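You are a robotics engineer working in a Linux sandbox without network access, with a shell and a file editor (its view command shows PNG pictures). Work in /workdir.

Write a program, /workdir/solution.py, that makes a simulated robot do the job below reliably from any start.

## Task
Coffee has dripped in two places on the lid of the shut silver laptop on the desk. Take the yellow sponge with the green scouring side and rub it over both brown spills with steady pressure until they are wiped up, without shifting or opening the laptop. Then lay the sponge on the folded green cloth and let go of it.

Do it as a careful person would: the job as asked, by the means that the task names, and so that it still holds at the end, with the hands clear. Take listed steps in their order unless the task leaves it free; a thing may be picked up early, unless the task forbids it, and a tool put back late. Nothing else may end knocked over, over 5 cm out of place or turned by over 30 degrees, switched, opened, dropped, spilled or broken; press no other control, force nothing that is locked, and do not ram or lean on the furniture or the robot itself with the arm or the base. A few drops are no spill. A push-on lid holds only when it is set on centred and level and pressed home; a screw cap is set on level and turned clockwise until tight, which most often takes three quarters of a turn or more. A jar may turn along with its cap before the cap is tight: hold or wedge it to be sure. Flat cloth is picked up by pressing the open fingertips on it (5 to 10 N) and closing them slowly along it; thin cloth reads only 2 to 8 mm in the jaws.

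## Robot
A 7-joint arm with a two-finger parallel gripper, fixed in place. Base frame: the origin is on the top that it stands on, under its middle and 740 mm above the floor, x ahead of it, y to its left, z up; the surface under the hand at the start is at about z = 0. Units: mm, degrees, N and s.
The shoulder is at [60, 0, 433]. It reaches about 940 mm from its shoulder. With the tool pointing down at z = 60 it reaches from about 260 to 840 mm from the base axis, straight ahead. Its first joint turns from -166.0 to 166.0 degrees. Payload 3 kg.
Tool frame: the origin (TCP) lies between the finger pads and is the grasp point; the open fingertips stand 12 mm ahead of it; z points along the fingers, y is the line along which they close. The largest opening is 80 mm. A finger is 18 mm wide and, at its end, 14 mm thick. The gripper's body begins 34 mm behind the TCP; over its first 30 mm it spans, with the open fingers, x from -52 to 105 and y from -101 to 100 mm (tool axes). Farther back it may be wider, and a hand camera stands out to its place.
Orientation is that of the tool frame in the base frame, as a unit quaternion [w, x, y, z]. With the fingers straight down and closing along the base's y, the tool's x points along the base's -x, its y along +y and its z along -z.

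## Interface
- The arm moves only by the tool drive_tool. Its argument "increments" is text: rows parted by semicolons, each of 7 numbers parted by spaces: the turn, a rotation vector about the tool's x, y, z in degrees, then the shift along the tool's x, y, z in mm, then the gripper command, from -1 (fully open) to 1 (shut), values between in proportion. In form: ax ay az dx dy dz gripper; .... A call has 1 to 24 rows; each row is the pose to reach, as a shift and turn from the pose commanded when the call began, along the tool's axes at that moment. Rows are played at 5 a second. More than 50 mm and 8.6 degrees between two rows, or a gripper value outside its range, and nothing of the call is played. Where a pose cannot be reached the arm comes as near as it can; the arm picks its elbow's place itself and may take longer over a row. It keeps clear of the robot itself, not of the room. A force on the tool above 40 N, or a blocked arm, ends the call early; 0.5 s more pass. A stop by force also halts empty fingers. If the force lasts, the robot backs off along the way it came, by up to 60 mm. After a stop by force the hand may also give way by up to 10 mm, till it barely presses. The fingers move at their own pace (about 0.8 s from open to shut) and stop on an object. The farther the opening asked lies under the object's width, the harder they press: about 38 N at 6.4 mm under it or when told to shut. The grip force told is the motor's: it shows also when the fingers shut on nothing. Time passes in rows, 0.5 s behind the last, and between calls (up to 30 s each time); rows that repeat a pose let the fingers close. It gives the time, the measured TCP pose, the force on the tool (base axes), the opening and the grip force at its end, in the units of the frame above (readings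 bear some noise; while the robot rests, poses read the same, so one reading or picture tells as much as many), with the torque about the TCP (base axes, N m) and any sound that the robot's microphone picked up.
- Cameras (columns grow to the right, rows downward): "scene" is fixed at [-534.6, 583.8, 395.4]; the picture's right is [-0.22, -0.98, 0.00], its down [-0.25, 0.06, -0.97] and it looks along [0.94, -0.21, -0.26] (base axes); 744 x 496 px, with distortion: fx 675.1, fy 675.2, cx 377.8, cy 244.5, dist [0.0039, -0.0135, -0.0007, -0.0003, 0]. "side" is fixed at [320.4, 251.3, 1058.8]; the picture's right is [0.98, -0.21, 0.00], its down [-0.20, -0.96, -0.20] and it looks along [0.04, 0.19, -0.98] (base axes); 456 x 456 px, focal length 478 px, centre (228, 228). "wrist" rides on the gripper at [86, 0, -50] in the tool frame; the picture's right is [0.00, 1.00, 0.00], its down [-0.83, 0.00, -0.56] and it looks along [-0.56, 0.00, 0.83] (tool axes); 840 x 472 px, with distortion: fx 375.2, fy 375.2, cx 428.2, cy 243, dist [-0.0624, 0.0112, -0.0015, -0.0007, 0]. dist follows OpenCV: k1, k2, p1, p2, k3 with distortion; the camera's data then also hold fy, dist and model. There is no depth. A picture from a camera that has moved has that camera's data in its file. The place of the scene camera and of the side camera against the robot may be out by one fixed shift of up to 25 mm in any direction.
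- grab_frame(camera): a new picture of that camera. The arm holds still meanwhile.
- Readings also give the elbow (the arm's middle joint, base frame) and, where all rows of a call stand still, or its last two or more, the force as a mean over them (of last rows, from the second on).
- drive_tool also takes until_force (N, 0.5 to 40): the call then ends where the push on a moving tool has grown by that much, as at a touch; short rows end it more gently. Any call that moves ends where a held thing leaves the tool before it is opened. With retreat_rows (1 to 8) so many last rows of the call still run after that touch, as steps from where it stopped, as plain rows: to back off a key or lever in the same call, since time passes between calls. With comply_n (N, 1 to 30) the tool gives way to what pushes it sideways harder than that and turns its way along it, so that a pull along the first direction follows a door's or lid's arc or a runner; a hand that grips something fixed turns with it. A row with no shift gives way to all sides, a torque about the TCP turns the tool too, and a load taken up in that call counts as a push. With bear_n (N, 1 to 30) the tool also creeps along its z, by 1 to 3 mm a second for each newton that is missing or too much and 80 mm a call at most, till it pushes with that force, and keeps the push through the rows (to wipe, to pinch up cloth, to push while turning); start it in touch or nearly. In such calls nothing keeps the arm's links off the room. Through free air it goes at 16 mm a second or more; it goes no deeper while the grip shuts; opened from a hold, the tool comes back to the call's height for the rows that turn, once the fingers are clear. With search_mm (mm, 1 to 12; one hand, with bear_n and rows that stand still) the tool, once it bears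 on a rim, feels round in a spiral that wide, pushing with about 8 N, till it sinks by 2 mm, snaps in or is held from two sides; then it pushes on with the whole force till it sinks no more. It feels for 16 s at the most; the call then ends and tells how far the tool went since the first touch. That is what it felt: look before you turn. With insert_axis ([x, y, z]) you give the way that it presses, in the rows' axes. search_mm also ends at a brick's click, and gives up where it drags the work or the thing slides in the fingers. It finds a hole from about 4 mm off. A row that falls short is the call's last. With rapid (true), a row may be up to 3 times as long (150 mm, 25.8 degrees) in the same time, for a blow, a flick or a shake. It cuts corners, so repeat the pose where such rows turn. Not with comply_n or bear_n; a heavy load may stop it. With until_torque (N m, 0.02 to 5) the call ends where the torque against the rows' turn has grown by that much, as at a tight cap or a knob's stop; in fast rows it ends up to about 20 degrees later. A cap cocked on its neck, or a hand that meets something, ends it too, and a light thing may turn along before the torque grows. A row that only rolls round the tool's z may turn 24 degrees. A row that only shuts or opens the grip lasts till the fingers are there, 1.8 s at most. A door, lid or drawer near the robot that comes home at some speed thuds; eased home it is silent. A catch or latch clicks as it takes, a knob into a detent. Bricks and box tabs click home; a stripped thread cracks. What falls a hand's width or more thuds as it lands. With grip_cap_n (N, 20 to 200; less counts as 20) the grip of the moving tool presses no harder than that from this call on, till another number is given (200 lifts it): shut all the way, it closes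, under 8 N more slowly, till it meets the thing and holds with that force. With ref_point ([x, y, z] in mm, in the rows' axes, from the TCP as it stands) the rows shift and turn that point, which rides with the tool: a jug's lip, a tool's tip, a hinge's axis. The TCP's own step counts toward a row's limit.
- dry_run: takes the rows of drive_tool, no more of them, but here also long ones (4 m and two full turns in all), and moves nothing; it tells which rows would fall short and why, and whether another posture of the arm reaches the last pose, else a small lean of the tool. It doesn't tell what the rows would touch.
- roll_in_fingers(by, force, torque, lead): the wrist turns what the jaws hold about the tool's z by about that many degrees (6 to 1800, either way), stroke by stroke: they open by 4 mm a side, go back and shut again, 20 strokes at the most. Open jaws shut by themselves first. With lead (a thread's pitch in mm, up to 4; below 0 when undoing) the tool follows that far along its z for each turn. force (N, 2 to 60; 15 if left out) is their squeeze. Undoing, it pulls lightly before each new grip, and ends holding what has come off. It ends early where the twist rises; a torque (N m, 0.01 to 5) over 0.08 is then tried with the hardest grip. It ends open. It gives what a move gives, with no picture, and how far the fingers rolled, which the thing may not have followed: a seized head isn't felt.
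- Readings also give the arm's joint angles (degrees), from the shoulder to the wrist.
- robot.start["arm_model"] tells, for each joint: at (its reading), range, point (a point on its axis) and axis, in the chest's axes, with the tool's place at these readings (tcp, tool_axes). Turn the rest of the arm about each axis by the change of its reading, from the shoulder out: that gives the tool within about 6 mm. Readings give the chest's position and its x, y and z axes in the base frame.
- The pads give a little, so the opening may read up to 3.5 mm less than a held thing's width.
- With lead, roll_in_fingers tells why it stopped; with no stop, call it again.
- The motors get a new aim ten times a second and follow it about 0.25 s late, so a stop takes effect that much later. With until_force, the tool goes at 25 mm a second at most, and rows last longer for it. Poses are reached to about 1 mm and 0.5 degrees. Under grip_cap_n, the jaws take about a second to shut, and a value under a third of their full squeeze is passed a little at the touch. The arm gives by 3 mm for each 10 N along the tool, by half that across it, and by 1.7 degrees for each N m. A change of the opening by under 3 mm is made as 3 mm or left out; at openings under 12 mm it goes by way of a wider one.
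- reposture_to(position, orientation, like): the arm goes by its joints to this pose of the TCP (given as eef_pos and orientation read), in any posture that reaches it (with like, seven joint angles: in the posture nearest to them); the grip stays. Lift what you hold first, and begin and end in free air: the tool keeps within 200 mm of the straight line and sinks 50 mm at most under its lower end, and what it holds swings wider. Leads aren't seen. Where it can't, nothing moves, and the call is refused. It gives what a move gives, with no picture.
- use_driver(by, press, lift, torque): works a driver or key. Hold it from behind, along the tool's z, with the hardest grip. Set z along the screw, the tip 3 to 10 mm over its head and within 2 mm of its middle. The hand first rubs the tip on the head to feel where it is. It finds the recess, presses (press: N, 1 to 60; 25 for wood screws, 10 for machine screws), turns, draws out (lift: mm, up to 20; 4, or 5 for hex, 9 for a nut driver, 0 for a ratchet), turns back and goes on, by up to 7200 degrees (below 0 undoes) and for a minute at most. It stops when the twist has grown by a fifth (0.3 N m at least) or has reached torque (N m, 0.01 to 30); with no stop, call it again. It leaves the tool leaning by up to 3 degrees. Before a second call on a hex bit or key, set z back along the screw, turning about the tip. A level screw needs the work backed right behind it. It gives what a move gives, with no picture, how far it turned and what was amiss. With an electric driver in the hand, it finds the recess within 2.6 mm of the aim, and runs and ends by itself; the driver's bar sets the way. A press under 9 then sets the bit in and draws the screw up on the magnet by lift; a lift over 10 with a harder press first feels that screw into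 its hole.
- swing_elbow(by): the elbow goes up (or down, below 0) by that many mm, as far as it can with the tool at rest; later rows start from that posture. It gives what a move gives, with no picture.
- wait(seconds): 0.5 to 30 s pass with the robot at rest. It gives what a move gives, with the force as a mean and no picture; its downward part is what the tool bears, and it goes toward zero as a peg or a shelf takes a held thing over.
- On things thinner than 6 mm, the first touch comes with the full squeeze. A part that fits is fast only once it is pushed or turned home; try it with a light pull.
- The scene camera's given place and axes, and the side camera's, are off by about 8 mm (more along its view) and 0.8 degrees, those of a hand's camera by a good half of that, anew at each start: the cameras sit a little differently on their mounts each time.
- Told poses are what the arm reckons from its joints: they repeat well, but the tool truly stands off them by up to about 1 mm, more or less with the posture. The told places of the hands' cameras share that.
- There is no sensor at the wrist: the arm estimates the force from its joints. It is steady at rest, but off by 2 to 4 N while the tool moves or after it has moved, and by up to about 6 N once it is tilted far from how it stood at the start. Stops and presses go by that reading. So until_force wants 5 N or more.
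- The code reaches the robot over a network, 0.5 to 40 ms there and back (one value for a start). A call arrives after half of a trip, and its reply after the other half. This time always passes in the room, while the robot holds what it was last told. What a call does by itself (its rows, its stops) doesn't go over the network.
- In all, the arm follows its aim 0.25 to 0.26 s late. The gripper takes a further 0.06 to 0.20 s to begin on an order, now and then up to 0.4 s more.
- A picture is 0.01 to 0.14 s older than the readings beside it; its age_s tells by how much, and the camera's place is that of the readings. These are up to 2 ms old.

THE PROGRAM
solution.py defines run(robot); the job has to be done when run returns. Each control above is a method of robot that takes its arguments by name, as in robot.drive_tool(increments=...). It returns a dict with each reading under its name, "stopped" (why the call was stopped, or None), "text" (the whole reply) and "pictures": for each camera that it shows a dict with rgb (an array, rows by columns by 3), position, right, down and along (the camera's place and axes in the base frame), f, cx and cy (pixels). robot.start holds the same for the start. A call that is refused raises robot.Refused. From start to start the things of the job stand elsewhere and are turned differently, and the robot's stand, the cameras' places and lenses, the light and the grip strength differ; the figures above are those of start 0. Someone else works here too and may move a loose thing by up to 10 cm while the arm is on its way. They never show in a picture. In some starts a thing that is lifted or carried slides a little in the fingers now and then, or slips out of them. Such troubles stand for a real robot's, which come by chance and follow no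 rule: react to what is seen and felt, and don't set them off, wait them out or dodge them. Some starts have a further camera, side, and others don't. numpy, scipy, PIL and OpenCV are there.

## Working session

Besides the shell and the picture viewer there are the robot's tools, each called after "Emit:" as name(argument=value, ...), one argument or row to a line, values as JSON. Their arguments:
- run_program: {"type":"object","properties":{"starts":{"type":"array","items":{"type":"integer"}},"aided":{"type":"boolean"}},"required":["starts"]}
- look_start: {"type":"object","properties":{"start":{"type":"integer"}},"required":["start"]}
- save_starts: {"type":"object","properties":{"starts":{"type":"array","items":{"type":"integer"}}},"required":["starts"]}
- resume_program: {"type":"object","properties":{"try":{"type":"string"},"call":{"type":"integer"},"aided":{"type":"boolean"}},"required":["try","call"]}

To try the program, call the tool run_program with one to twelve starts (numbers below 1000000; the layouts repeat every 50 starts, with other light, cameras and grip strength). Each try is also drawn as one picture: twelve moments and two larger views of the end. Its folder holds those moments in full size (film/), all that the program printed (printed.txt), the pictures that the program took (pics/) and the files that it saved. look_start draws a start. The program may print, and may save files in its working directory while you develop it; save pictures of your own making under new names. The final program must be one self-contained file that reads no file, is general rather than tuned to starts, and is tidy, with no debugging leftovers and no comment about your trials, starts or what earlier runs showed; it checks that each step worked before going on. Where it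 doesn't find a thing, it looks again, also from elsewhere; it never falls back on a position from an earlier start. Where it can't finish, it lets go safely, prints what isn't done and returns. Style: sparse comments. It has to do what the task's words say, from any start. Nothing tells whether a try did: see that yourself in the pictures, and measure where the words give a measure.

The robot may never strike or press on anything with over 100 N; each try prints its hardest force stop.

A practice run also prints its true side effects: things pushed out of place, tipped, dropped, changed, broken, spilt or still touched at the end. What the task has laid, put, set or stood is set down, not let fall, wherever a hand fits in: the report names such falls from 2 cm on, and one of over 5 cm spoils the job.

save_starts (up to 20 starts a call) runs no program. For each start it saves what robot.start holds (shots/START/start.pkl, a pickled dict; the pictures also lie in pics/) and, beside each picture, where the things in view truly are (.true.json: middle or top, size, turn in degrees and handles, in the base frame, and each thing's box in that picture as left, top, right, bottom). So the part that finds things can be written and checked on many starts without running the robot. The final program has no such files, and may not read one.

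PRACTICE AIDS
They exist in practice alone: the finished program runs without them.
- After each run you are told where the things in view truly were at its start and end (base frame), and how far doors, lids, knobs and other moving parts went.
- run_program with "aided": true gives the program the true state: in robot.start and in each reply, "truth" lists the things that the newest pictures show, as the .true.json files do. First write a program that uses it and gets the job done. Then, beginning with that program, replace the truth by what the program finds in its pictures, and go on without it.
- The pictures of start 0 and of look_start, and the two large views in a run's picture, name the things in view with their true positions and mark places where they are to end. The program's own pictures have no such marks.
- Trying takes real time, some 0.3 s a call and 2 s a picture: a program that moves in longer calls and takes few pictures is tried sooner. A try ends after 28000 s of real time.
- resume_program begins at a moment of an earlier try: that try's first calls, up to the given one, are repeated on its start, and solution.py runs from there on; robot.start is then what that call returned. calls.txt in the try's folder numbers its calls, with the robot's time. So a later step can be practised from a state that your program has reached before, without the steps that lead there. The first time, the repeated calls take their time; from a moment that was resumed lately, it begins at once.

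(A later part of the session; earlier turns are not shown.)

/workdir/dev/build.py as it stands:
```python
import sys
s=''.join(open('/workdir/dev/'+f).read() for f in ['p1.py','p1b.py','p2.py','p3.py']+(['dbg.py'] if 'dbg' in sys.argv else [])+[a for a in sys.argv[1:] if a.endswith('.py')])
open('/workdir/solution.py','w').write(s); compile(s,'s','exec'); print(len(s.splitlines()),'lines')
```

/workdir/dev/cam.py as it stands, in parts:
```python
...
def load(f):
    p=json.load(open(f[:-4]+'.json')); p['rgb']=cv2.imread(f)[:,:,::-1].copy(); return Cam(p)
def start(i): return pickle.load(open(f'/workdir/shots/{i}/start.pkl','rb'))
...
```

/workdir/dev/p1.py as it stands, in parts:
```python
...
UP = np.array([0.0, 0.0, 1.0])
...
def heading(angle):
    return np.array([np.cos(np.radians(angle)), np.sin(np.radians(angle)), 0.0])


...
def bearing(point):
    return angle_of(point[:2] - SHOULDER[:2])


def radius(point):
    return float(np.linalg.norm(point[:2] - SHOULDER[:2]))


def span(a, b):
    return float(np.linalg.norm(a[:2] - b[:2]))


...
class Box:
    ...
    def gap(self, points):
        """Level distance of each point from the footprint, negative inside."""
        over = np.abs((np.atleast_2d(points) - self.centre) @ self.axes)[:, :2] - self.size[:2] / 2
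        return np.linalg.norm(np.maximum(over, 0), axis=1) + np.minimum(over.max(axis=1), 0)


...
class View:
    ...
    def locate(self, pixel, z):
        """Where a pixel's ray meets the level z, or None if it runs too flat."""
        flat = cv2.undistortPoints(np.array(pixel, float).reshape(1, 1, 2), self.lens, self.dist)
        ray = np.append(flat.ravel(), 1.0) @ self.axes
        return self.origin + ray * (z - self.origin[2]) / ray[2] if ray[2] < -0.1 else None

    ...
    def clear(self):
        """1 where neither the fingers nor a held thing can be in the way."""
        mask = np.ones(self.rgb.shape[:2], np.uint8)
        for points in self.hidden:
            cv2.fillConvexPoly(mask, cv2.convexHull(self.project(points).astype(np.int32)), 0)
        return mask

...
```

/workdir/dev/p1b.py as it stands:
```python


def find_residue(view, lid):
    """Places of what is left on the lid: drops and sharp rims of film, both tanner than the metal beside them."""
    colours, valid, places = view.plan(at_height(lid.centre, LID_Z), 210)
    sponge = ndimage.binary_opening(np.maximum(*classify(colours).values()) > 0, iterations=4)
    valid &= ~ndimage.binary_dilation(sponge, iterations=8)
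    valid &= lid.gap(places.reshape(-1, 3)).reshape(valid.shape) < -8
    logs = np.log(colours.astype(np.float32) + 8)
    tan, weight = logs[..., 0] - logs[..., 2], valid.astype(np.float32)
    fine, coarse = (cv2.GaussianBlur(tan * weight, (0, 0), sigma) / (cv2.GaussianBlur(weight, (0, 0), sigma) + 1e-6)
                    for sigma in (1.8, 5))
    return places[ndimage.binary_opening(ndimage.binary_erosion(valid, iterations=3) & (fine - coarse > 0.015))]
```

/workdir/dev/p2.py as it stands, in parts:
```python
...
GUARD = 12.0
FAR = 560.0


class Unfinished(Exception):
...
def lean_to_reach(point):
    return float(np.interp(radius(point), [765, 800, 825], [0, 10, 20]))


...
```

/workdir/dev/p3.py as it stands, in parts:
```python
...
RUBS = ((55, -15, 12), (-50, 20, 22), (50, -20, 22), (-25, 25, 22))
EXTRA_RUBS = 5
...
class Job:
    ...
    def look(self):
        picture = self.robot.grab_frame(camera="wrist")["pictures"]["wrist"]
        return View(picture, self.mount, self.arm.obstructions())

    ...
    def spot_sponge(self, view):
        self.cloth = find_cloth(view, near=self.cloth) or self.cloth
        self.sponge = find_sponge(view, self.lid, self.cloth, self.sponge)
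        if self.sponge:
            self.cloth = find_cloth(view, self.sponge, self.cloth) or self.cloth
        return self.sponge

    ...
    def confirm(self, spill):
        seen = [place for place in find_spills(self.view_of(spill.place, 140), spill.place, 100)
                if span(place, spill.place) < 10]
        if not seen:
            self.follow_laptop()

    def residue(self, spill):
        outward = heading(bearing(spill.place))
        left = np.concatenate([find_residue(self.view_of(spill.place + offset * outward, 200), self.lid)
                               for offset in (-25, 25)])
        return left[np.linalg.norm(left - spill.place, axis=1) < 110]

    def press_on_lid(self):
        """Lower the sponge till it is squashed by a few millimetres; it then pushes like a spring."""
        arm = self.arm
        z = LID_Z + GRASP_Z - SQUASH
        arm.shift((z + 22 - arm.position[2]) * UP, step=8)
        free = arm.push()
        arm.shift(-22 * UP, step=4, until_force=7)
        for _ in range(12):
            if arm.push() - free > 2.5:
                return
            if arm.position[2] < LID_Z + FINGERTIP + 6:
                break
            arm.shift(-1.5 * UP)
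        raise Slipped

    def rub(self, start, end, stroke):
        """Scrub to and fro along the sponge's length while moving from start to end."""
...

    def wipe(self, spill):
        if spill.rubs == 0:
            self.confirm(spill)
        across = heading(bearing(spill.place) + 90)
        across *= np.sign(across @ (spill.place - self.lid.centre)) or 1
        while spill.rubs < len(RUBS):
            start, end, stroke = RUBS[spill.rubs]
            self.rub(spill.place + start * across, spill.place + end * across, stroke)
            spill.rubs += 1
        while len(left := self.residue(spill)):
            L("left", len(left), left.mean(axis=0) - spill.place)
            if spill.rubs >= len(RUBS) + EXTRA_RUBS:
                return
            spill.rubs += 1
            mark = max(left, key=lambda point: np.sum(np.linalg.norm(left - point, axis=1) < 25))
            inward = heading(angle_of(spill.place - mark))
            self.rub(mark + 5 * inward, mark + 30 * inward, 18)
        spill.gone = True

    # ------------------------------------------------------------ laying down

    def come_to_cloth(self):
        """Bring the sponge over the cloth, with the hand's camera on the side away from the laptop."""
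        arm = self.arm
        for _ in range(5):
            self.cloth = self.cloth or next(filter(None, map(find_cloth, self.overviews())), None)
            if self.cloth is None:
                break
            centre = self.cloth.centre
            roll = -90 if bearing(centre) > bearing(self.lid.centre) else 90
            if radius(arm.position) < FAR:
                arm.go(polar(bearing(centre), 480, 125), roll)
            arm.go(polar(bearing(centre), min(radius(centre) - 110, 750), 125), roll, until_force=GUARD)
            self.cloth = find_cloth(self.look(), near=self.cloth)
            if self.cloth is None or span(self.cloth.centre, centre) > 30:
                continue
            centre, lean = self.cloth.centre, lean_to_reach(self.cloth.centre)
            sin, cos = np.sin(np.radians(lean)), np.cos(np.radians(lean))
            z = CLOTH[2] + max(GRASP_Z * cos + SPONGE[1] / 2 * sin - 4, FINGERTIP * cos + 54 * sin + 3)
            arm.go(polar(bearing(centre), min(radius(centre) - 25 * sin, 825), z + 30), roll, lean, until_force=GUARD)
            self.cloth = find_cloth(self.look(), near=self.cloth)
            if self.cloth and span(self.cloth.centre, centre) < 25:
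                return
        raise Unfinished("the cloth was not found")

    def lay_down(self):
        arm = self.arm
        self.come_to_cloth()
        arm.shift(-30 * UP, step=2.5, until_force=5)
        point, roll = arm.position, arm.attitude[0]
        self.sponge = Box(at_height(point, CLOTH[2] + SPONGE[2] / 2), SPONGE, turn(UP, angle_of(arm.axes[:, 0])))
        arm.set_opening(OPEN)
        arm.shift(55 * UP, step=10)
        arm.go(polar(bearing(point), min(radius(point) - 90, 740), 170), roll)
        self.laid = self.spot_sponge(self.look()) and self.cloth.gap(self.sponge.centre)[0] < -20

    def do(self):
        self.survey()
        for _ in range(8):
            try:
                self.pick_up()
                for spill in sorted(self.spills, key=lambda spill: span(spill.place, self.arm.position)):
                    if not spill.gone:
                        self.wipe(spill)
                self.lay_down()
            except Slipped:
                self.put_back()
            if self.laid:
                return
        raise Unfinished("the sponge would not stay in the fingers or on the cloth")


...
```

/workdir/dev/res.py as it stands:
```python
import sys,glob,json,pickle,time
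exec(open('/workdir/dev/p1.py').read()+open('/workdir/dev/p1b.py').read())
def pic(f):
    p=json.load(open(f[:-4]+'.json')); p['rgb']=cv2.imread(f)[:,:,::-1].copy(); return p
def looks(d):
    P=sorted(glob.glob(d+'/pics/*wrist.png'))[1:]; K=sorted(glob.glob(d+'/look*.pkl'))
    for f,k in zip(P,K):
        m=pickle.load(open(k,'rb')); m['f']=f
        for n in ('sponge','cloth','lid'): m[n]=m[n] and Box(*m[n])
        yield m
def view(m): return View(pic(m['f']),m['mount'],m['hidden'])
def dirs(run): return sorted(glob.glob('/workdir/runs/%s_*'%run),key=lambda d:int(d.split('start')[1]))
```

```bash
cd /workdir/runs; cat 014*/log.txt; python3 -c "
import pickle;s=pickle.load(open('/workdir/shots/0/start.pkl','rb'));print([ (j['range']) for j in s['arm_model']['joints']] if 'joints' in s['arm_model'] else s['arm_model'])"
```

```text
0 41 782 [54. 87.  0. 33.  0. 60. 90.]
10 46 814 [54. 90.  0. 29.  0. 51. 90.]
15 49 826 [54. 88.  0. 34.  0. 43. 90.]
20 52 838 [54. 89.  0. 34.  0. 37. 90.]
25 56 850 [54. 94.  0. 27.  0. 34. 90.]
30 59 858 [54. 92.  0. 31.  0. 27. 90.]
35 63 866 [54. 96.  0. 27.  0. 22. 90.]
40 66 870 [54. 97.  0. 27.  0. 16. 90.]
{'at': [70.96, -2.05, 1.38, 153.88, 0.1, 28.14, 72.27], 'range': [[-164.0, 164.0], [-99.0, 99.0], [-164.0, 164.0], [6.0, 174.0], [-164.0, 164.0], [-33.0, 179.0], [-209.0, 119.0]], 'point': [[60.0, 0.0, 0.0], [60.0, 0.0, 0.0], [56.3, -10.7, 315.8], [81.3, 67.9, 318.8], [158.7, 309.8, 19.2], [158.7, 309.8, 19.2], [185.5, 393.7, -87.7]], 'axis': [[0.0, 0.0, 1.0], [-0.9453, 0.3263, 0.0], [-0.0117, -0.0339, 0.9994], [-0.9528, 0.3035, -0.0009], [0.144, 0.4497, -0.8815], [-0.9524, 0.305, 0.0], [0.0002, 0.0005, -1.0]], 'slides': [False, False, False, False, False, False, False], 'tcp': [185.5, 393.7, -187.7], 'tool_axes': [[-1.0, 0.0005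, -0.0002], [0.0005, 1.0, 0.0005], [0.0002, 0.0005, -1.0]]}
```

```bash
cd /workdir/runs; grep -E 'rub' 011_start0/log.txt | grep '^  t=' | sed 's/do\/wipe\/rub//' | cut -c1-125 | head -48
```

```text
  t=39.5 /go/travel [344.4, 350.4, 88.5] F [-0.8, -1.1, 2.6] w 47.2 4.9 q [ 64  31  -8 141  26  10 -15]  
  t=40.8 /press_on_lid/shift [344.0, 351.1, 69.8] F [-0.3, -1.0, 0.7] w 47.2 4.7 q [ 62  34  -6 140  26   8 -15]  
  t=41.8 /press_on_lid/push [344.0, 351.1, 69.9] F [-0.4, -1.0, 0.6] w 47.2 4.7 q [ 62  34  -6 140  26   8 -15]  
  t=43.9 /press_on_lid/shift [344.6, 351.1, 51.1] F [-0.8, -1.5, 5.4] w 47.5 5.8 q [ 60  38  -4 138  27   6 -16] stopped in r
  t=44.9 /press_on_lid/push [344.6, 351.1, 51.1] F [-0.7, -1.6, 5.3] w 47.5 5.3 q [ 60  37  -4 138  27   6 -16]  
  t=50.0  [385.1, 292.7, 51.7] F [0.6, 0.4, 4.6] w 47.5 4.9 q [ 49  36  -2 141  24   3 -23]  
  t=51.1 /rise/shift [384.5, 291.9, 86.1] F [-0.2, -1.7, 0.5] w 47.2 4.7 q [ 52  30  -6 144  22   7 -22]  
  t=52.2 /go/travel [416.8, 274.7, 88.7] F [-0.8, -1.5, 1.8] w 47.2 4.5 q [ 50  31  -8 141  25   9 -23]  
  t=53.5 /press_on_lid/shift [416.7, 275.4, 69.6] F [-0.7, -1.3, 1.9] w 47.2 5.3 q [ 48  34  -5 140  26   7 -24]  
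  t=54.6 /press_on_lid/push [416.7, 275.5, 69.8] F [-0.6, -1.3, 1.8] w 47.2 4.8 q [ 48  34  -5 140  26   7 -24]  
  t=56.5 /press_on_lid/shift [417.2, 275.6, 49.9] F [-0.7, -0.7, 7.5] w 47.5 5.3 q [ 46  38  -3 138  26   5 -25]  
  t=57.5 /press_on_lid/push [417.5, 275.5, 49.6] F [-1.0, -0.8, 7.4] w 47.5 5.8 q [ 46  38  -3 138  26   5 -25]  
  t=62.6  [352.5, 311.4, 49.7] F [0.3, -0.7, 4.5] w 47.5 6.1 q [ 54  36  -2 142  30   2 -19]  
  t=63.7 /rise/shift [351.7, 310.6, 86.8] F [0.5, -1.9, 0.9] w 47.2 5.0 q [ 59  30  -6 145  28   7 -17]  
  t=64.8 /go/travel [347.6, 348.0, 87.3] F [-0.5, -0.8, 1.5] w 47.2 5.1 q [ 63  31  -8 141  26   9 -15]  
  t=66.2 /press_on_lid/shift [347.5, 346.9, 70.4] F [-0.7, -1.5, 1.8] w 47.2 5.0 q [ 61  34  -6 140  26   7 -16]  
  t=67.2 /press_on_lid/push [347.5, 347.0, 70.5] F [-0.7, -1.6, 1.8] w 47.2 4.8 q [ 61  34  -6 140  26   7 -16]  
  t=69.1 /press_on_lid/shift [348.1, 347.9, 50.4] F [-0.2, -1.1, 5.6] w 47.5 5.2 q [ 59  38  -4 138  27   5 -16]  
  t=70.1 /press_on_lid/push [348.1, 347.9, 50.3] F [0.0, -1.0, 5.6] w 47.5 5.7 q [ 59  38  -4 138  27   5 -16]  
  t=75.2  [381.6, 281.5, 50.3] F [0.4, -0.1, 5.2] w 47.5 5.7 q [ 48  36  -2 142  26   2 -25]  
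  t=76.3 /rise/shift [380.4, 280.2, 86.6] F [0.5, -1.5, 0.7] w 47.2 5.1 q [ 52  29  -6 145  25   6 -24]  
  t=77.2 /go/travel [399.8, 293.7, 88.0] F [0.8, -1.2, 1.5] w 47.2 4.6 q [ 54  31  -8 141  27   9 -24]  
  t=78.5 /press_on_lid/shift [399.8, 293.9, 69.5] F [-0.9, -1.6, 1.6] w 47.2 5.0 q [ 52  34  -6 140  28   7 -25]  
  t=79.6 /press_on_lid/push [399.8, 294.0, 69.7] F [-0.9, -1.4, 1.5] w 47.2 5.0 q [ 52  34  -6 140  28   7 -25]  
  t=81.5 /press_on_lid/shift [399.9, 294.2, 49.4] F [-0.5, -2.3, 6.8] w 47.5 6.2 q [ 50  38  -3 138  28   4 -26]  
  t=82.5 /press_on_lid/push [399.9, 294.2, 49.2] F [-0.6, -2.2, 6.7] w 47.5 6.0 q [ 50  38  -3 138  28   4 -26]  
  t=87.6  [349.5, 313.8, 50.0] F [0.6, 0.6, 6.1] w 47.5 5.4 q [ 55  36  -2 142  31   2 -21]  
  t=88.7 /rise/shift [348.9, 313.4, 85.5] F [-1.1, 0.1, 0.8] w 47.2 4.9 q [ 60  30  -6 145  30   7 -19]  
  t=96.9 /go/travel [237.1, 243.9, 87.3] F [0.4, -0.6, 1.7] w 47.2 4.4 q [ 54  24  -1 167  -3 -11   9]  
  t=98.2 /press_on_lid/shift [237.0, 243.8, 69.7] F [-0.9, -0.2, 0.7] w 47.2 4.4 q [ 54  29  -1 165  -3 -14   9]  
  t=99.2 /press_on_lid/push [237.1, 243.9, 69.8] F [-1.0, -0.2, 0.7] w 47.2 4.9 q [ 54  29  -1 165  -3 -14   9]  
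  t=101.1 /press_on_lid/shift [237.9, 244.0, 49.7] F [0.6, -0.7, 6.5] w 47.5 6.5 q [ 54  34  -1 163  -3 -17   9]  
  t=102.1 /press_on_lid/push [237.9, 244.0, 49.6] F [0.7, -0.5, 6.4] w 47.5 5.5 q [ 54  34  -1 163  -3 -17   9]  
  t=107.2  [276.9, 185.9, 49.9] F [0.0, 1.1, 6.4] w 47.5 5.2 q [ 45  35  -6 165  -9 -20   1]  
  t=108.3 /rise/shift [276.1, 184.5, 86.0] F [0.3, -1.0, 1.4] w 47.2 4.9 q [ 45  25  -6 169  -9 -14   1]  
  t=109.5 /go/travel [304.2, 161.8, 88.2] F [-1.1, -0.7, 1.1] w 47.2 4.5 q [ 36  24  -6 168 -11 -12   2]  
  t=110.8 /press_on_lid/shift [303.9, 162.0, 70.0] F [-0.6, -1.2, 1.6] w 47.2 4.5 q [ 37  29  -6 166 -11 -15   2]  
  t=111.8 /press_on_lid/push [303.8, 162.0, 70.0] F [-0.5, -1.2, 1.6] w 47.2 4.5 q [ 37  29  -6 166 -11 -15   2]  
  t=113.7 /press_on_lid/shift [303.8, 162.1, 49.6] F [-0.2, -2.8, 7.2] w 47.5 5.6 q [ 37  35  -6 164 -10 -19   2]  
  t=114.7 /press_on_lid/push [303.8, 162.1, 49.5] F [-0.2, -2.7, 7.1] w 47.5 6.2 q [ 37  35  -6 164 -10 -19   2]  
  t=119.8  [240.1, 198.7, 49.9] F [1.7, 0.4, 5.9] w 47.5 5.6 q [ 48  35   0 167  -1 -22   8]  
  t=120.9 /rise/shift [238.4, 197.8, 86.5] F [-0.1, -1.1, 1.6] w 47.2 4.2 q [ 48  25   0 172  -1 -16   8]  
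  t=122.1 /go/travel [246.2, 246.8, 88.1] F [-0.1, -2.3, 1.0] w 47.2 4.4 q [ 53  24   0 166   0  -9   7]  
  t=123.4 /press_on_lid/shift [246.2, 245.9, 69.4] F [-0.2, -1.5, 1.6] w 47.2 4.3 q [ 53  29   0 164   0 -13   7]  
  t=124.4 /press_on_lid/push [246.4, 246.2, 69.6] F [-0.2, -1.2, 1.9] w 47.2 4.6 q [ 53  29   0 164   0 -13   7]  
  t=126.3 /press_on_lid/shift [246.6, 246.7, 49.7] F [-0.6, -1.2, 7.7] w 47.5 5.8 q [ 53  34   0 162   0 -16   6]  
  t=127.3 /press_on_lid/push [246.6, 246.7, 49.6] F [-0.6, -1.2, 7.5] w 47.5 6.1 q [ 53  34   0 162   0 -16   6]  
  t=132.4  [279.2, 179.3, 50.0] F [0.7, 1.3, 6.0] w 47.5 5.2 q [ 42  35  -4 165  -6 -20  -2]  
```

```bash
cd /workdir/dev; python3 - <<'E'
exec(open('res.py').read())
L=list(looks('/workdir/runs/011_start11'))
m=L[11]; v=view(m)
ys=np.where(v.clear[:,428]>0)[0]; print(ys.min(),ys.max(), m['p'])
for dz in (0,30,60):
    v2=view(m); v2.origin=v2.origin+dz*UP
    print(dz,[round(radius(v2.locate((428,y),28))-radius(m['p'])+72) for y in (0,ys.max(),180)])
E
```

```text
0 170 [303.  232.  199.9]
0 [-42, 53, 59]
30 [-47, 60, 67]
60 [-51, 67, 75]
```

```bash
cd /workdir/dev; python3 - <<'E'
s=open('p1b.py').read()
s=s.replace("binary_erosion(valid, iterations=3)","binary_erosion(valid, iterations=7)").replace("< -8","< -5")
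open('p1b.py','w').write(s)
s=open('p2.py').read()
s=s.replace("[765, 800, 825], [0, 10, 20]","[770, 803, 828, 842], [0, 10, 20, 25]").replace("FAR = 560.0\n","FAR = 560.0\nREACH = 842.0\n").replace("828, 842]","828, REACH]")
open('p2.py','w').write(s)
s=open('p3.py').read()
s=s.replace("min(radius(centre) - 25 * sin, 825)","min(radius(centre) - 15 * sin, REACH)")
s=s.replace("step=4, until_force=7)","step=4, until_force=10)")
s=s.replace("""outward, 200), self.lid)
                               for offset in (-25, 25)])""","""outward, 220), self.lid)
                               for offset in (-28, 24)])""")
old=s[s.index("    def wipe(self"):s.index("    # ------------------------------------------------------------ laying down")]
s=s.replace(old,'''    def wipe(self, spill):
        if spill.rubs == 0:
            self.confirm(spill)
        outward, across = heading(bearing(spill.place)), heading(bearing(spill.place) + 90)
        across *= np.sign(across @ (spill.place - self.lid.centre)) or 1
        while spill.rubs < len(RUBS):
            start, end, stroke = RUBS[spill.rubs]
            self.rub(spill.place + start * across, spill.place + end * across, stroke)
            spill.rubs += 1
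        while len(left := self.residue(spill)):
            L("left", len(left), left.mean(axis=0) - spill.place)
            if spill.rubs >= len(RUBS) + EXTRA_RUBS:
                return
            mark = max(left, key=lambda point: np.sum(np.linalg.norm(left - point, axis=1) < 25)) - spill.place
            middle = spill.place + np.clip(mark @ outward, -25, 25) * outward
            side = np.clip(mark @ across, -65, 65)
            self.rub(middle + side * across, middle + (side - np.copysign(35, side)) * across, 22)
            spill.rubs += 1
        spill.gone = True

''')
old=s[s.index("        self.laid = self.spot_sponge"):s.index("    def do(self)")]
s=s.replace(old,'''        self.laid = self.rests_on_cloth()

    def rests_on_cloth(self):
        """Watch the sponge till it lies still, and tell whether that is well within the cloth."""
        before = self.spot_sponge(self.look())
        for _ in range(6):
            self.robot.wait(seconds=3)
            if not self.spot_sponge(self.look()):
                return False
            if before and span(before.centre, self.sponge.centre) < 2:
                break
            before = self.sponge
        return self.cloth.gap(self.sponge.centre)[0] < -20

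''')
open('p3.py','w').write(s)
E
python3 build.py dbg
cat > summ.py <<'E'
import sys,glob,re
for d in sorted(glob.glob('/workdir/runs/%s_*'%sys.argv[1]),key=lambda d:int(d.split('start')[1])):
    t=open(d+'/log.txt').read(); lines=t.splitlines()
    ev=[]
    for l in lines:
        if l.startswith('left'): ev.append(l)
        if 'RAISED' in l or l.startswith(('>> drag','>> put_back','>> follow')): ev.append(l[:40])
        if l.startswith('  t=') and 'stopped' in l and 'press_on' not in l and 'lay_down/shift' not in l: ev.append(l.split()[1][-30:]+' '+l[l.index('stopped'):][:60])
    tail=t[t.rfind('>> lay_down'):]
    sp=re.findall(r'<< spot_sponge  sponge (\[.*?\]|None)',tail); cl=re.findall(r'cloth (\[.*?\])',tail)
    print(d.split('start')[1],'rubs',t.count('>> rub'),'grasps',t.count('>> grasp'),' '.join(re.sub(r'\.\d','',x[:-7]) for x in sp),'| cloth',cl[-1:] and cl[-1], '|', '; '.join(ev), '|', open(d+'/printed.txt').read().strip()[:200])
E
```

```text
925 lines
```

Emit:
run_program(
  starts=[1,3,6,7,11,19,36,26],
)

```text
start 1: the program ran to its end; ended at 195 s after 116 calls; force stops 0; side effects: sponge was let fall 4 cm into its place; picture: runs/015_start1/film.png
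truly, at the start (base frame, mm): sponge middle [365.0, 437.0, 16.0]; folded cleaning cloth middle [610.0, 648.0, 10.0], turned -43.0 degrees
truly, at the end (base frame, mm): sponge middle [634.0, 681.0, 36.0]; folded cleaning cloth middle [610.0, 648.0, 10.0], turned -43.0 degrees; laptop lid middle [418.0, 233.0, 24.0], turned to -0.0 degrees (shut 0.0, open 125.0); laptop middle [419.0, 232.0, 8.0], turned -135.0 degrees; computer mouse middle [233.0, 67.0, 17.0], turned -53.0 degrees; document envelope middle [789.0, 443.0, 222.0], turned -134.0 degrees; agenda middle [791.0, 435.0, 207.0], turned -134.0 degrees; document envelope middle [788.0, 448.0, 155.0], turned -136.0 degrees; report middle [796.0, 438.0, 197.0], turned -133.0 degrees; magazine middle [796.0, 437.0, 215.0], turned -134.0 degrees; stuffed envelope middle [800.0, 439.0, 227.0], turned -138.0 degrees; time book middle [796.0, 439.0, 135.0], turned -133.0 degrees; stuffed envelope middle [798.0, 453.0, 161.0], turned -132.0 degrees; magazine middle [791.0, 433.0, 97.0], turned -133.0 degrees; stuffed envelope middle [795.0, 447.0, 103.0], turned -136.0 degrees; diary middle [792.0, 445.0, 88.0], turned -135.0 degrees
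truly, parts that move: laptop lid turns from 0 (shut) to 125 (open) degrees: -0 at the start, -0 to -0 on the way, -0 at the end; desk window left crank turns from 0 (shut) to 1440 (open) degrees: 0 at the start, 0 to 0 on the way, 0 at the end

start 3: the program ran to its end; ended at 202 s after 125 calls; force stops 0; side effects: sponge was dropped, not set down; sponge was let fall 7 cm into its place; picture: runs/015_start3/film.png
truly, at the start (base frame, mm): sponge middle [337.0, 518.0, 16.0]; folded cleaning cloth middle [575.0, 691.0, 10.0], turned -72.0 degrees; laptop lid middle [347.0, 233.0, 24.0], turned to -0.0 degrees (shut 0.0, open 125.0); laptop middle [348.0, 232.0, 8.0], turned -135.0 degrees; computer mouse middle [162.0, 67.0, 17.0], turned -53.0 degrees
truly, at the end (base frame, mm): sponge middle [525.0, 661.0, 36.0]; folded cleaning cloth middle [575.0, 691.0, 10.0], turned -72.0 degrees; laptop lid middle [347.0, 233.0, 24.0], turned to -0.0 degrees (shut 0.0, open 125.0); laptop middle [348.0, 232.0, 8.0], turned -135.0 degrees; document envelope middle [718.0, 443.0, 222.0], turned -134.0 degrees; agenda middle [721.0, 435.0, 207.0], turned -134.0 degrees; document envelope middle [718.0, 448.0, 155.0], turned -136.0 degrees; report middle [725.0, 438.0, 197.0], turned -133.0 degrees; magazine middle [726.0, 437.0, 215.0], turned -134.0 degrees; stuffed envelope middle [729.0, 439.0, 227.0], turned -138.0 degrees; time book middle [725.0, 439.0, 135.0], turned -133.0 degrees; stuffed envelope middle [727.0, 453.0, 161.0], turned -132.0 degrees; magazine middle [720.0, 433.0, 97.0], turned -133.0 degrees; stuffed envelope middle [725.0, 447.0, 103.0], turned -136.0 degrees; report middle [734.0, 445.0, 145.0], turned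 -133.0 degrees; diary middle [721.0, 445.0, 88.0], turned -135.0 degrees
truly, parts that move: laptop lid turns from 0 (shut) to 125 (open) degrees: -0 at the start, -0 to -0 on the way, -0 at the end; desk window left crank turns from 0 (shut) to 1440 (open) degrees: 0 at the start, 0 to 0 on the way, 0 at the end

start 6: the program ran to its end; ended at 288 s after 215 calls; force stops 0; side effects: none; picture: runs/015_start6/film.png
truly, at the start (base frame, mm): sponge middle [310.0, 436.0, 16.0]; folded cleaning cloth middle [563.0, 693.0, 10.0], turned 28.0 degrees; laptop lid middle [347.0, 233.0, 24.0], turned to -0.0 degrees (shut 0.0, open 125.0); laptop middle [348.0, 232.0, 8.0], turned -135.0 degrees; computer mouse middle [162.0, 67.0, 17.0], turned -53.0 degrees
truly, at the end (base frame, mm): sponge middle [561.0, 694.0, 36.0]; folded cleaning cloth middle [563.0, 693.0, 10.0], turned 28.0 degrees; laptop lid middle [347.0, 233.0, 24.0], turned to -0.0 degrees (shut 0.0, open 125.0); laptop middle [348.0, 232.0, 8.0], turned -135.0 degrees; document envelope middle [718.0, 444.0, 222.0], turned -134.0 degrees; agenda middle [720.0, 435.0, 207.0], turned -134.0 degrees; document envelope middle [718.0, 448.0, 155.0], turned -136.0 degrees; report middle [725.0, 438.0, 197.0], turned -133.0 degrees; magazine middle [726.0, 438.0, 215.0], turned -134.0 degrees; stuffed envelope middle [729.0, 439.0, 227.0], turned -138.0 degrees; stuffed envelope middle [727.0, 454.0, 161.0], turned -132.0 degrees; time book middle [725.0, 439.0, 135.0], turned -133.0 degrees; magazine middle [720.0, 433.0, 97.0], turned -133.0 degrees; stuffed envelope middle [724.0, 447.0, 103.0], turned -136.0 degrees; diary middle [721.0, 445.0, 88.0], turned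 -135.0 degrees; report middle [734.0, 446.0, 145.0], turned -133.0 degrees
truly, parts that move: laptop lid turns from 0 (shut) to 125 (open) degrees: -0 at the start, -0 to -0 on the way, -0 at the end; desk window left crank turns from 0 (shut) to 1440 (open) degrees: 0 at the start, 0 to 0 on the way, 0 at the end
Stopped: the sponge could not be picked up.
Not done: the sponge is not on the cloth.

start 7: the program ran to its end; ended at 186 s after 112 calls; force stops 0; side effects: none; picture: runs/015_start7/film.png
truly, at the start (base frame, mm): sponge middle [311.0, 429.0, 16.0]; folded cleaning cloth middle [631.0, 651.0, 10.0], turned 131.0 degrees; pencil middle [434.0, -84.0, 82.0], turned -90.0 degrees; ballpoint pen middle [452.0, -91.0, 78.0], turned -150.0 degrees; ballpoint pen middle [453.0, -112.0, 78.0], turned 150.0 degrees; ballpoint pen middle [417.0, -94.0, 78.0], turned -30.0 degrees; pencil middle [436.0, -121.0, 82.0], turned 90.0 degrees; ballpoint pen middle [418.0, -114.0, 78.0], turned 30.0 degrees; desk window left crank middle [670.0, -12.0, 365.0], turned to 0.0 degrees (shut 0.0, open 1440.0); pen mug middle [423.0, -115.0, 52.0], turned -45.0 degrees; phone stand middle [300.0, -194.0, 43.0], turned -135.0 degrees; laptop lid middle [418.0, 233.0, 24.0], turned to -0.0 degrees (shut 0.0, open 125.0); laptop middle [419.0, 232.0, 8.0], turned -135.0 degrees; computer mouse middle [233.0, 67.0, 17.0], turned -53.0 degrees
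truly, at the end (base frame, mm): sponge middle [623.0, 645.0, 36.0]; folded cleaning cloth middle [631.0, 651.0, 10.0], turned 131.0 degrees; laptop lid middle [418.0, 233.0, 24.0], turned to -0.0 degrees (shut 0.0, open 125.0); laptop middle [419.0, 232.0, 8.0], turned -135.0 degrees; computer mouse middle [233.0, 67.0, 17.0], turned -53.0 degrees; document envelope middle [789.0, 443.0, 222.0], turned -134.0 degrees; agenda middle [791.0, 435.0, 207.0], turned -134.0 degrees; document envelope middle [788.0, 448.0, 155.0], turned -136.0 degrees; report middle [796.0, 438.0, 197.0], turned -133.0 degrees; magazine middle [796.0, 437.0, 215.0], turned -134.0 degrees; stuffed envelope middle [800.0, 439.0, 227.0], turned -138.0 degrees; time book middle [796.0, 439.0, 135.0], turned -133.0 degrees; magazine middle [791.0, 433.0, 97.0], turned -133.0 degrees; stuffed envelope middle [795.0, 447.0, 103.0], turned -136.0 degrees; diary middle [792.0, 445.0, 88.0], turned -135.0 degrees; report middle [805.0, 445.0, 145.0], turned -133.0 degrees
truly, parts that move: desk window left crank turns from 0 (shut) to 1440 (open) degrees: 0 at the start, 0 to 0 on the way, 0 at the end; laptop lid turns from 0 (shut) to 125 (open) degrees: -0 at the start, -0 to -0 on the way, -0 at the end

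start 11: the program ran to its end; ended at 198 s after 116 calls; force stops 0; side effects: none; picture: runs/015_start11/film.png
truly, at the start (base frame, mm): sponge middle [444.0, 505.0, 16.0]; folded cleaning cloth middle [561.0, 707.0, 10.0], turned 156.0 degrees; desk window left crank middle [599.0, -12.0, 365.0], turned to 0.0 degrees (shut 0.0, open 1440.0); laptop lid middle [347.0, 233.0, 24.0], turned to -0.0 degrees (shut 0.0, open 125.0); laptop middle [348.0, 232.0, 8.0], turned -135.0 degrees; pencil middle [363.0, -84.0, 82.0], turned -90.0 degrees; ballpoint pen middle [381.0, -91.0, 78.0], turned -150.0 degrees; ballpoint pen middle [346.0, -93.0, 78.0], turned -30.0 degrees; ballpoint pen middle [382.0, -111.0, 78.0], turned 150.0 degrees; pencil middle [365.0, -121.0, 82.0], turned 90.0 degrees; ballpoint pen middle [347.0, -114.0, 78.0], turned 30.0 degrees; pen mug middle [352.0, -114.0, 52.0], turned -45.0 degrees; agenda middle [720.0, 435.0, 207.0], turned -134.0 degrees; document envelope middle [718.0, 444.0, 222.0], turned -134.0 degrees; magazine middle [726.0, 438.0, 215.0], turned -134.0 degrees; stuffed envelope middle [729.0, 439.0, 227.0], turned -138.0 degrees
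truly, at the end (base frame, mm): sponge middle [557.0, 698.0, 36.0]; folded cleaning cloth middle [561.0, 707.0, 10.0], turned 156.0 degrees; laptop lid middle [347.0, 233.0, 24.0], turned to -0.0 degrees (shut 0.0, open 125.0); laptop middle [348.0, 232.0, 8.0], turned -135.0 degrees; document envelope middle [718.0, 444.0, 222.0], turned -134.0 degrees; agenda middle [720.0, 435.0, 207.0], turned -134.0 degrees; document envelope middle [718.0, 448.0, 155.0], turned -136.0 degrees; report middle [725.0, 438.0, 197.0], turned -133.0 degrees; magazine middle [726.0, 438.0, 215.0], turned -134.0 degrees; stuffed envelope middle [729.0, 439.0, 227.0], turned -138.0 degrees; stuffed envelope middle [727.0, 454.0, 161.0], turned -132.0 degrees; time book middle [725.0, 439.0, 135.0], turned -133.0 degrees; magazine middle [720.0, 433.0, 97.0], turned -133.0 degrees; stuffed envelope middle [724.0, 447.0, 103.0], turned -136.0 degrees; diary middle [721.0, 445.0, 88.0], turned -135.0 degrees; report middle [734.0, 446.0, 145.0], turned -133.0 degrees
truly, parts that move: desk window left crank turns from 0 (shut) to 1440 (open) degrees: 0 at the start, 0 to 0 on the way, 0 at the end; laptop lid turns from 0 (shut) to 125 (open) degrees: -0 at the start, -0 to -0 on the way, -0 at the end

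start 19: the program ran to its end; ended at 196 s after 114 calls; force stops 0; side effects: none; picture: runs/015_start19/film.png
truly, at the start (base frame, mm): sponge middle [435.0, 543.0, 16.0]; folded cleaning cloth middle [626.0, 650.0, 10.0], turned 43.0 degrees; laptop lid middle [382.0, 197.0, 24.0], turned to -0.0 degrees (shut 0.0, open 125.0); laptop middle [383.0, 197.0, 8.0], turned -135.0 degrees; computer mouse middle [197.0, 32.0, 17.0], turned -53.0 degrees
truly, at the end (base frame, mm): sponge middle [603.0, 661.0, 37.0]; folded cleaning cloth middle [626.0, 650.0, 10.0], turned 43.0 degrees; laptop lid middle [382.0, 197.0, 24.0], turned to -0.0 degrees (shut 0.0, open 125.0); laptop middle [383.0, 197.0, 8.0], turned -135.0 degrees; document envelope middle [754.0, 408.0, 222.0], turned -134.0 degrees; agenda middle [756.0, 399.0, 207.0], turned -134.0 degrees; document envelope middle [753.0, 412.0, 155.0], turned -136.0 degrees; report middle [761.0, 403.0, 197.0], turned -133.0 degrees; magazine middle [761.0, 402.0, 215.0], turned -134.0 degrees; stuffed envelope middle [764.0, 404.0, 227.0], turned -137.0 degrees; stuffed envelope middle [763.0, 418.0, 161.0], turned -132.0 degrees; time book middle [761.0, 404.0, 135.0], turned -133.0 degrees; magazine middle [756.0, 398.0, 97.0], turned -133.0 degrees; stuffed envelope middle [760.0, 412.0, 103.0], turned -136.0 degrees; diary middle [757.0, 410.0, 88.0], turned -135.0 degrees; report middle [770.0, 410.0, 145.0], turned -132.0 degrees
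truly, parts that move: laptop lid turns from 0 (shut) to 125 (open) degrees: -0 at the start, -0 to -0 on the way, -0 at the end; desk window left crank turns from 0 (shut) to 1440 (open) degrees: 0 at the start, 0 to 0 on the way, 0 at the end

start 36: the program ran to its end; ended at 185 s after 113 calls; force stops 0; side effects: none; picture: runs/015_start36/film.png
truly, at the start (base frame, mm): sponge middle [396.0, 82.0, 16.0]; folded cleaning cloth middle [921.0, 40.0, 10.0], turned -2.0 degrees; laptop lid middle [460.0, -131.0, 24.0], turned to -0.0 degrees (shut 0.0, open 125.0); laptop middle [460.0, -132.0, 8.0], turned 180.0 degrees; computer mouse middle [212.0, -117.0, 17.0], turned -98.0 degrees; pencil middle [247.0, -366.0, 82.0], turned -135.0 degrees; desk window left crank middle [465.0, -482.0, 365.0], turned to 0.0 degrees (shut 0.0, open 1440.0); ballpoint pen middle [255.0, -384.0, 78.0], turned 165.0 degrees; ballpoint pen middle [228.0, -361.0, 78.0], turned -75.0 degrees; ballpoint pen middle [241.0, -399.0, 78.0], turned 105.0 degrees; ballpoint pen middle [215.0, -376.0, 78.0], turned -15.0 degrees; pencil middle [223.0, -394.0, 82.0], turned 45.0 degrees; agenda middle [867.0, -252.0, 207.0], turned -179.0 degrees; document envelope middle [871.0, -244.0, 222.0], turned -179.0 degrees; pen mug middle [218.0, -380.0, 52.0], turned -90.0 degrees; magazine middle [872.0, -254.0, 215.0], turned -179.0 degrees
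truly, at the end (base frame, mm): sponge middle [918.0, 46.0, 36.0]; folded cleaning cloth middle [921.0, 40.0, 10.0], turned -2.0 degrees; laptop lid middle [460.0, -131.0, 24.0], turned to -0.0 degrees (shut 0.0, open 125.0); laptop middle [460.0, -132.0, 8.0], turned 180.0 degrees; document envelope middle [871.0, -244.0, 222.0], turned -179.0 degrees; agenda middle [867.0, -252.0, 207.0], turned -179.0 degrees; document envelope middle [874.0, -241.0, 155.0], turned 179.0 degrees; report middle [873.0, -253.0, 197.0], turned -178.0 degrees; magazine middle [872.0, -254.0, 215.0], turned -179.0 degrees; computer mouse middle [212.0, -117.0, 17.0], turned -98.0 degrees; stuffed envelope middle [876.0, -255.0, 227.0], turned 177.0 degrees; stuffed envelope middle [885.0, -244.0, 161.0], turned -177.0 degrees; time book middle [873.0, -253.0, 135.0], turned -178.0 degrees; magazine middle [865.0, -253.0, 97.0], turned -178.0 degrees; stuffed envelope middle [878.0, -247.0, 103.0], turned 179.0 degrees; diary middle [875.0, -246.0, 88.0], turned -180.0 degrees
truly, parts that move: laptop lid turns from 0 (shut) to 125 (open) degrees: -0 at the start, -0 to -0 on the way, -0 at the end; desk window left crank turns from 0 (shut) to 1440 (open) degrees: 0 at the start, 0 to 0 on the way, 0 at the end

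start 26: the program ran to its end; ended at 192 s after 118 calls; force stops 0; side effects: none; picture: runs/015_start26/film.png
truly, at the start (base frame, mm): sponge middle [341.0, 516.0, 16.0]; folded cleaning cloth middle [563.0, 677.0, 10.0], turned -13.0 degrees; laptop lid middle [347.0, 233.0, 24.0], turned to -0.0 degrees (shut 0.0, open 125.0); laptop middle [348.0, 232.0, 8.0], turned -135.0 degrees; computer mouse middle [162.0, 67.0, 17.0], turned -53.0 degrees; document envelope middle [718.0, 444.0, 222.0], turned -134.0 degrees
truly, at the end (base frame, mm): sponge middle [570.0, 677.0, 36.0]; folded cleaning cloth middle [563.0, 677.0, 10.0], turned -13.0 degrees; laptop lid middle [347.0, 233.0, 24.0], turned to -0.0 degrees (shut 0.0, open 125.0); laptop middle [348.0, 232.0, 8.0], turned -135.0 degrees; document envelope middle [718.0, 444.0, 222.0], turned -134.0 degrees; agenda middle [720.0, 435.0, 207.0], turned -134.0 degrees; document envelope middle [718.0, 448.0, 155.0], turned -136.0 degrees; report middle [725.0, 438.0, 197.0], turned -133.0 degrees; magazine middle [726.0, 438.0, 215.0], turned -134.0 degrees; stuffed envelope middle [729.0, 439.0, 227.0], turned -138.0 degrees; time book middle [725.0, 439.0, 135.0], turned -133.0 degrees; stuffed envelope middle [727.0, 454.0, 161.0], turned -132.0 degrees; magazine middle [720.0, 433.0, 97.0], turned -133.0 degrees; stuffed envelope middle [724.0, 447.0, 103.0], turned -136.0 degrees; diary middle [721.0, 445.0, 88.0], turned -135.0 degrees; report middle [734.0, 446.0, 145.0], turned -133.0 degrees
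truly, parts that move: laptop lid turns from 0 (shut) to 125 (open) degrees: -0 at the start, -0 to -0 on the way, -0 at the end; desk window left crank turns from 0 (shut) to 1440 (open) degrees: 0 at the start, 0 to 0 on the way, 0 at the end
```

```bash
cd /workdir/dev; python3 summ.py 015
```

```text
1 rubs 8 grasps 1 [633.  679 [636. 683 [636. 683 | cloth [609.2 647.6   9.5] |  | 
3 rubs 8 grasps 1 [556 668 [539 663 [525 661 [525 661 | cloth [567.6 686.    9.5] |  | 
6 rubs 8 grasps 12   [565.  700 [562 695 [562 695 [562 695 [562 695 [562 695 [562 695 [562 695 [562 695 [562 695 [562.  695 | cloth [562.9 696.3   9.5] | >> drag [-10.6  12.    0. ]; do/pick_up/grasp/drag/shift stopped in row 9: the force on the tool changed by as much a; >> drag [-29.3 -40.5  -0. ]; >> drag [-29.3 -40.5  -0. ]; >> drag [-29.3 -40.5  -0. ]; >> drag [-29.3 -40.5  -0. ]; >> drag [-29.3 -40.5  -0. ]; >> drag [-29.3 -40.5  -0. ]; >> drag [-29.3 -40.5  -0. ]; >> drag [-29.3 -40.5  -0. ]; >> drag [-29.3 -40.5  -0. ]; >> drag [-29.3 -40.5  -0. ]; >> put_back | Stopped: the sponge could not be picked up.
Not done: the sponge is not on the cloth.
7 rubs 8 grasps 1 [625 646 [625 646 | cloth [628.3 648.9   9.5] |  | 
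11 rubs 8 grasps 1 [556.  718 [556 718 | cloth [561.9 704.4   9.5] |  | 
19 rubs 8 grasps 1 [601 683 [601 683 | cloth [623.5 656.8   9.5] | do/pick_up/grasp/set_opening stopped in row 2: the held thing left the tool; the commande | 
26 rubs 8 grasps 1 [572 677 [572 677 | cloth [564.8 672.9   9.5] | do/pick_up/grasp/set_opening stopped in row 1: the held thing left the tool; the commande | 
36 rubs 8 grasps 1 [919.   46 [919.   46 | cloth [922.   45.1   9.5] | do/pick_up/grasp/set_opening stopped in row 3: the held thing left the tool; the commande | 
```

```bash
cd /workdir/runs; for s in 1 3 7; do echo == $s; sed -n '/>> lay_down/,$p' 015_start$s/log.txt | sed 's/do\/lay_down//' | cut -c1-210 | head -16; done; ls -la --time-style=full-iso 015_start*/film.png 011_start*/film.png | cut -c30-
```

```text
== 1
>> lay_down
  t=154.9 /come_to_cloth/go/travel [369.2, 367.8, 124.2] F [1.0, -0.8, 0.0] w 48.1 4.0 q [ 70  28 -16 138  25  18  72]  
  t=166.5 /come_to_cloth/go/travel [542.7, 572.6, 125.7] F [0.6, -0.5, 0.6] w 48.1 4.5 q [ 61  62 -16  70  19  51  82]  
LOOK 14 come_to_cloth sponge None cloth [614.6 660.2   9.5] yaw 51.3 up 1.00
  t=171.5 /come_to_cloth/go/travel [603.0, 639.8, 86.0] F [-1.1, -0.4, 0.4] w 48.1 4.7 q [ 58  78 -13  53  22  25  80]  
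LOOK 15 come_to_cloth sponge None cloth [606.6 644.2   9.5] yaw 45.6 up 1.00
  t=174.9 /shift [603.1, 639.6, 56.0] F [0.4, -1.0, 1.1] w 48.1 4.2 q [ 57  84 -13  46  21  26  82]  
  t=176.3 /set_opening [603.0, 639.6, 56.0] F [0.2, -1.2, 0.4] w 80.1 0.1 q [ 57  84 -13  46  21  26  82]  
  t=178.2 /shift [602.9, 639.8, 110.9] F [-0.2, 0.9, -0.5] w 80.1 0.1 q [ 58  74 -13  57  22  26  80]  
  t=179.7 /go/travel [539.5, 563.9, 170.7] F [0.6, -0.1, -0.5] w 80.1 0.0 q [ 63  55 -18  75  19  53  80]  
LOOK 16 rests_on_cloth sponge [603.1 639.6  35. ] yaw 139.6 up 1.00 cloth [610.6 647.2   9.5] yaw 46.3 up 1.00
>> spot_sponge
<< spot_sponge  sponge [633.  679.5  35. ] yaw 139.5 up 1.00 cloth [610.6 648.2   9.5] yaw 45.6 up 1.00
LOOK 17 rests_on_cloth sponge [633.  679.5  35. ] yaw 139.5 up 1.00 cloth [610.6 648.2   9.5] yaw 45.6 up 1.00
>> spot_sponge
<< spot_sponge  sponge [636. 683.  35.] yaw 139.0 up 1.00 cloth [609.3 647.6   9.5] yaw 45.6 up 1.00
== 3
>> lay_down
  t=154.5 /come_to_cloth/go/travel [348.2, 384.6, 124.9] F [-0.8, -1.1, 0.2] w 47.2 4.5 q [ 54  26  -1 139   1  15  89]  
  t=166.0 /come_to_cloth/go/travel [510.2, 598.3, 125.4] F [0.2, -1.5, 1.7] w 47.2 4.7 q [54 60 -1 70  1 49 90]  
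LOOK 14 come_to_cloth sponge None cloth [584.  696.6   9.5] yaw 19.4 up 1.00
  t=168.3 /come_to_cloth/go/travel [483.3, 619.9, 124.8] F [-0.1, -1.9, 0.8] w 47.2 4.5 q [56 61  0 70  0 50 90]  
LOOK 15 come_to_cloth sponge None cloth [556.5 728.1   9.5] yaw 26.9 up 1.00
  t=170.5 /come_to_cloth/go/travel [505.8, 599.3, 124.8] F [-1.6, -1.0, 1.0] w 47.2 4.8 q [54 60 -1 71  1 50 89]  
LOOK 16 come_to_cloth sponge None cloth [571.8 686.9   9.5] yaw 16.2 up 1.00
  t=175.5 /come_to_cloth/go/travel [564.7, 674.0, 85.9] F [-0.8, -0.5, -0.5] w 47.2 4.5 q [54 78 -1 52  2 25 89]  
LOOK 17 come_to_cloth sponge None cloth [573.8 686.9   9.5] yaw 16.9 up 1.00
  t=178.9 /shift [564.8, 674.0, 55.8] F [0.2, -1.7, 0.4] w 47.2 4.6 q [54 85 -1 44  2 26 89]  
  t=180.5 /set_opening [564.8, 674.0, 55.8] F [0.1, -1.8, -0.2] w 80.0 0.1 q [54 85 -1 44  2 26 89]  
  t=182.4 /shift [564.3, 673.9, 111.1] F [-0.8, 0.9, 0.4] w 80.0 0.0 q [54 74 -1 56  2 25 89]  
  t=183.9 /go/travel [503.6, 592.7, 170.0] F [-1.0, -1.5, 0.4] w 80.0 0.0 q [53 53  0 76  0 50 90]  
LOOK 18 rests_on_cloth sponge [564.8 674.   35. ] yaw 143.5 up 1.00 cloth [574.8 686.9   9.5] yaw 23.1 up 1.00
>> spot_sponge
== 7
>> lay_down
  t=152.0 /come_to_cloth/go/travel [377.4, 361.1, 124.4] F [-0.5, 0.5, -1.9] w 47.4 4.8 q [ 46  26   2 139  -4  15  93]  
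  t=163.6 /come_to_cloth/go/travel [554.6, 562.3, 124.5] F [-0.3, 0.0, -0.9] w 47.4 4.5 q [47 60  2 70 -2 50 91]  
LOOK 14 come_to_cloth sponge None cloth [636.7 656.2   9.5] yaw 41.9 up 1.00
  t=168.6 /come_to_cloth/go/travel [614.7, 633.3, 86.3] F [-1.5, 0.8, -0.8] w 47.4 4.4 q [48 78  2 52 -2 26 91]  
LOOK 15 come_to_cloth sponge None cloth [627.7 648.2   9.5] yaw 38.8 up 1.00
  t=172.0 /shift [614.8, 633.3, 56.1] F [-0.4, 1.6, -0.6] w 47.4 4.3 q [48 85  1 43 -2 27 90]  
  t=173.6 /set_opening [614.8, 633.3, 56.0] F [-0.6, 1.5, -1.0] w 80.0 0.0 q [48 85  1 43 -2 27 90]  
  t=175.5 /shift [614.9, 633.7, 111.0] F [0.3, 2.7, -1.7] w 80.0 0.1 q [48 74  1 56 -2 26 91]  
  t=177.0 /go/travel [547.1, 556.2, 170.3] F [-1.1, 1.5, -1.1] w 80.0 0.1 q [48 53  1 76 -1 51 91]  
LOOK 16 rests_on_cloth sponge [614.8 633.3  35. ] yaw 138.8 up 1.00 cloth [628.7 648.2   9.5] yaw 40.6 up 1.00
>> spot_sponge
<< spot_sponge  sponge [625.5 646.2  35. ] yaw 139.5 up 1.00 cloth [628.3 648.9   9.5] yaw 41.2 up 1.00
LOOK 17 rests_on_cloth sponge [625.5 646.2  35. ] yaw 139.5 up 1.00 cloth [628.3 648.9   9.5] yaw 41.2 up 1.00
>> spot_sponge
<< spot_sponge  sponge [625.6 646.4  35. ] yaw 139.0 up 1.00 cloth [628.3 648.9   9.5] yaw 40.6 up 1.00
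630 1970-01-01 00:00:00.000000000 +0000 011_start0/film.png
246 1970-01-01 00:00:00.000000000 +0000 011_start11/film.png
833 1970-01-01 00:00:00.000000000 +0000 011_start16/film.png
846 1970-01-01 00:00:00.000000000 +0000 015_start1/film.png
359 1970-01-01 00:00:00.000000000 +0000 015_start11/film.png
925 1970-01-01 00:00:00.000000000 +0000 015_start19/film.png
445 1970-01-01 00:00:00.000000000 +0000 015_start26/film.png
826 1970-01-01 00:00:00.000000000 +0000 015_start3/film.png
950 1970-01-01 00:00:00.000000000 +0000 015_start36/film.png
220 1970-01-01 00:00:00.000000000 +0000 015_start6/film.png
736 1970-01-01 00:00:00.000000000 +0000 015_start7/film.png
```

```bash
cd /workdir/dev; cat > t7.py <<'E'
exec(open('res.py').read())
ims=[]
for d in dirs(sys.argv[1]):
    if d.split('start')[1] not in sys.argv[2].split(','): continue
    L=list(looks(d)); k=[i for i,m in enumerate(L) if m['who']=='rests_on_cloth'][0]
    for m in L[k-1:k+2]:
        im=cv2.resize(cv2.imread(m['f']),None,fx=.6,fy=.6,interpolation=cv2.INTER_AREA); cv2.putText(im,d.split('start')[1],(4,20),0,0.7,(0,0,255),2); ims.append(im)
cv2.imwrite('m.png',np.vstack([np.hstack(ims[k:k+3]) for k in range(0,len(ims),3)]))
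E
python3 t7.py 015 1,3,6,11
```

```text
(no output)
```

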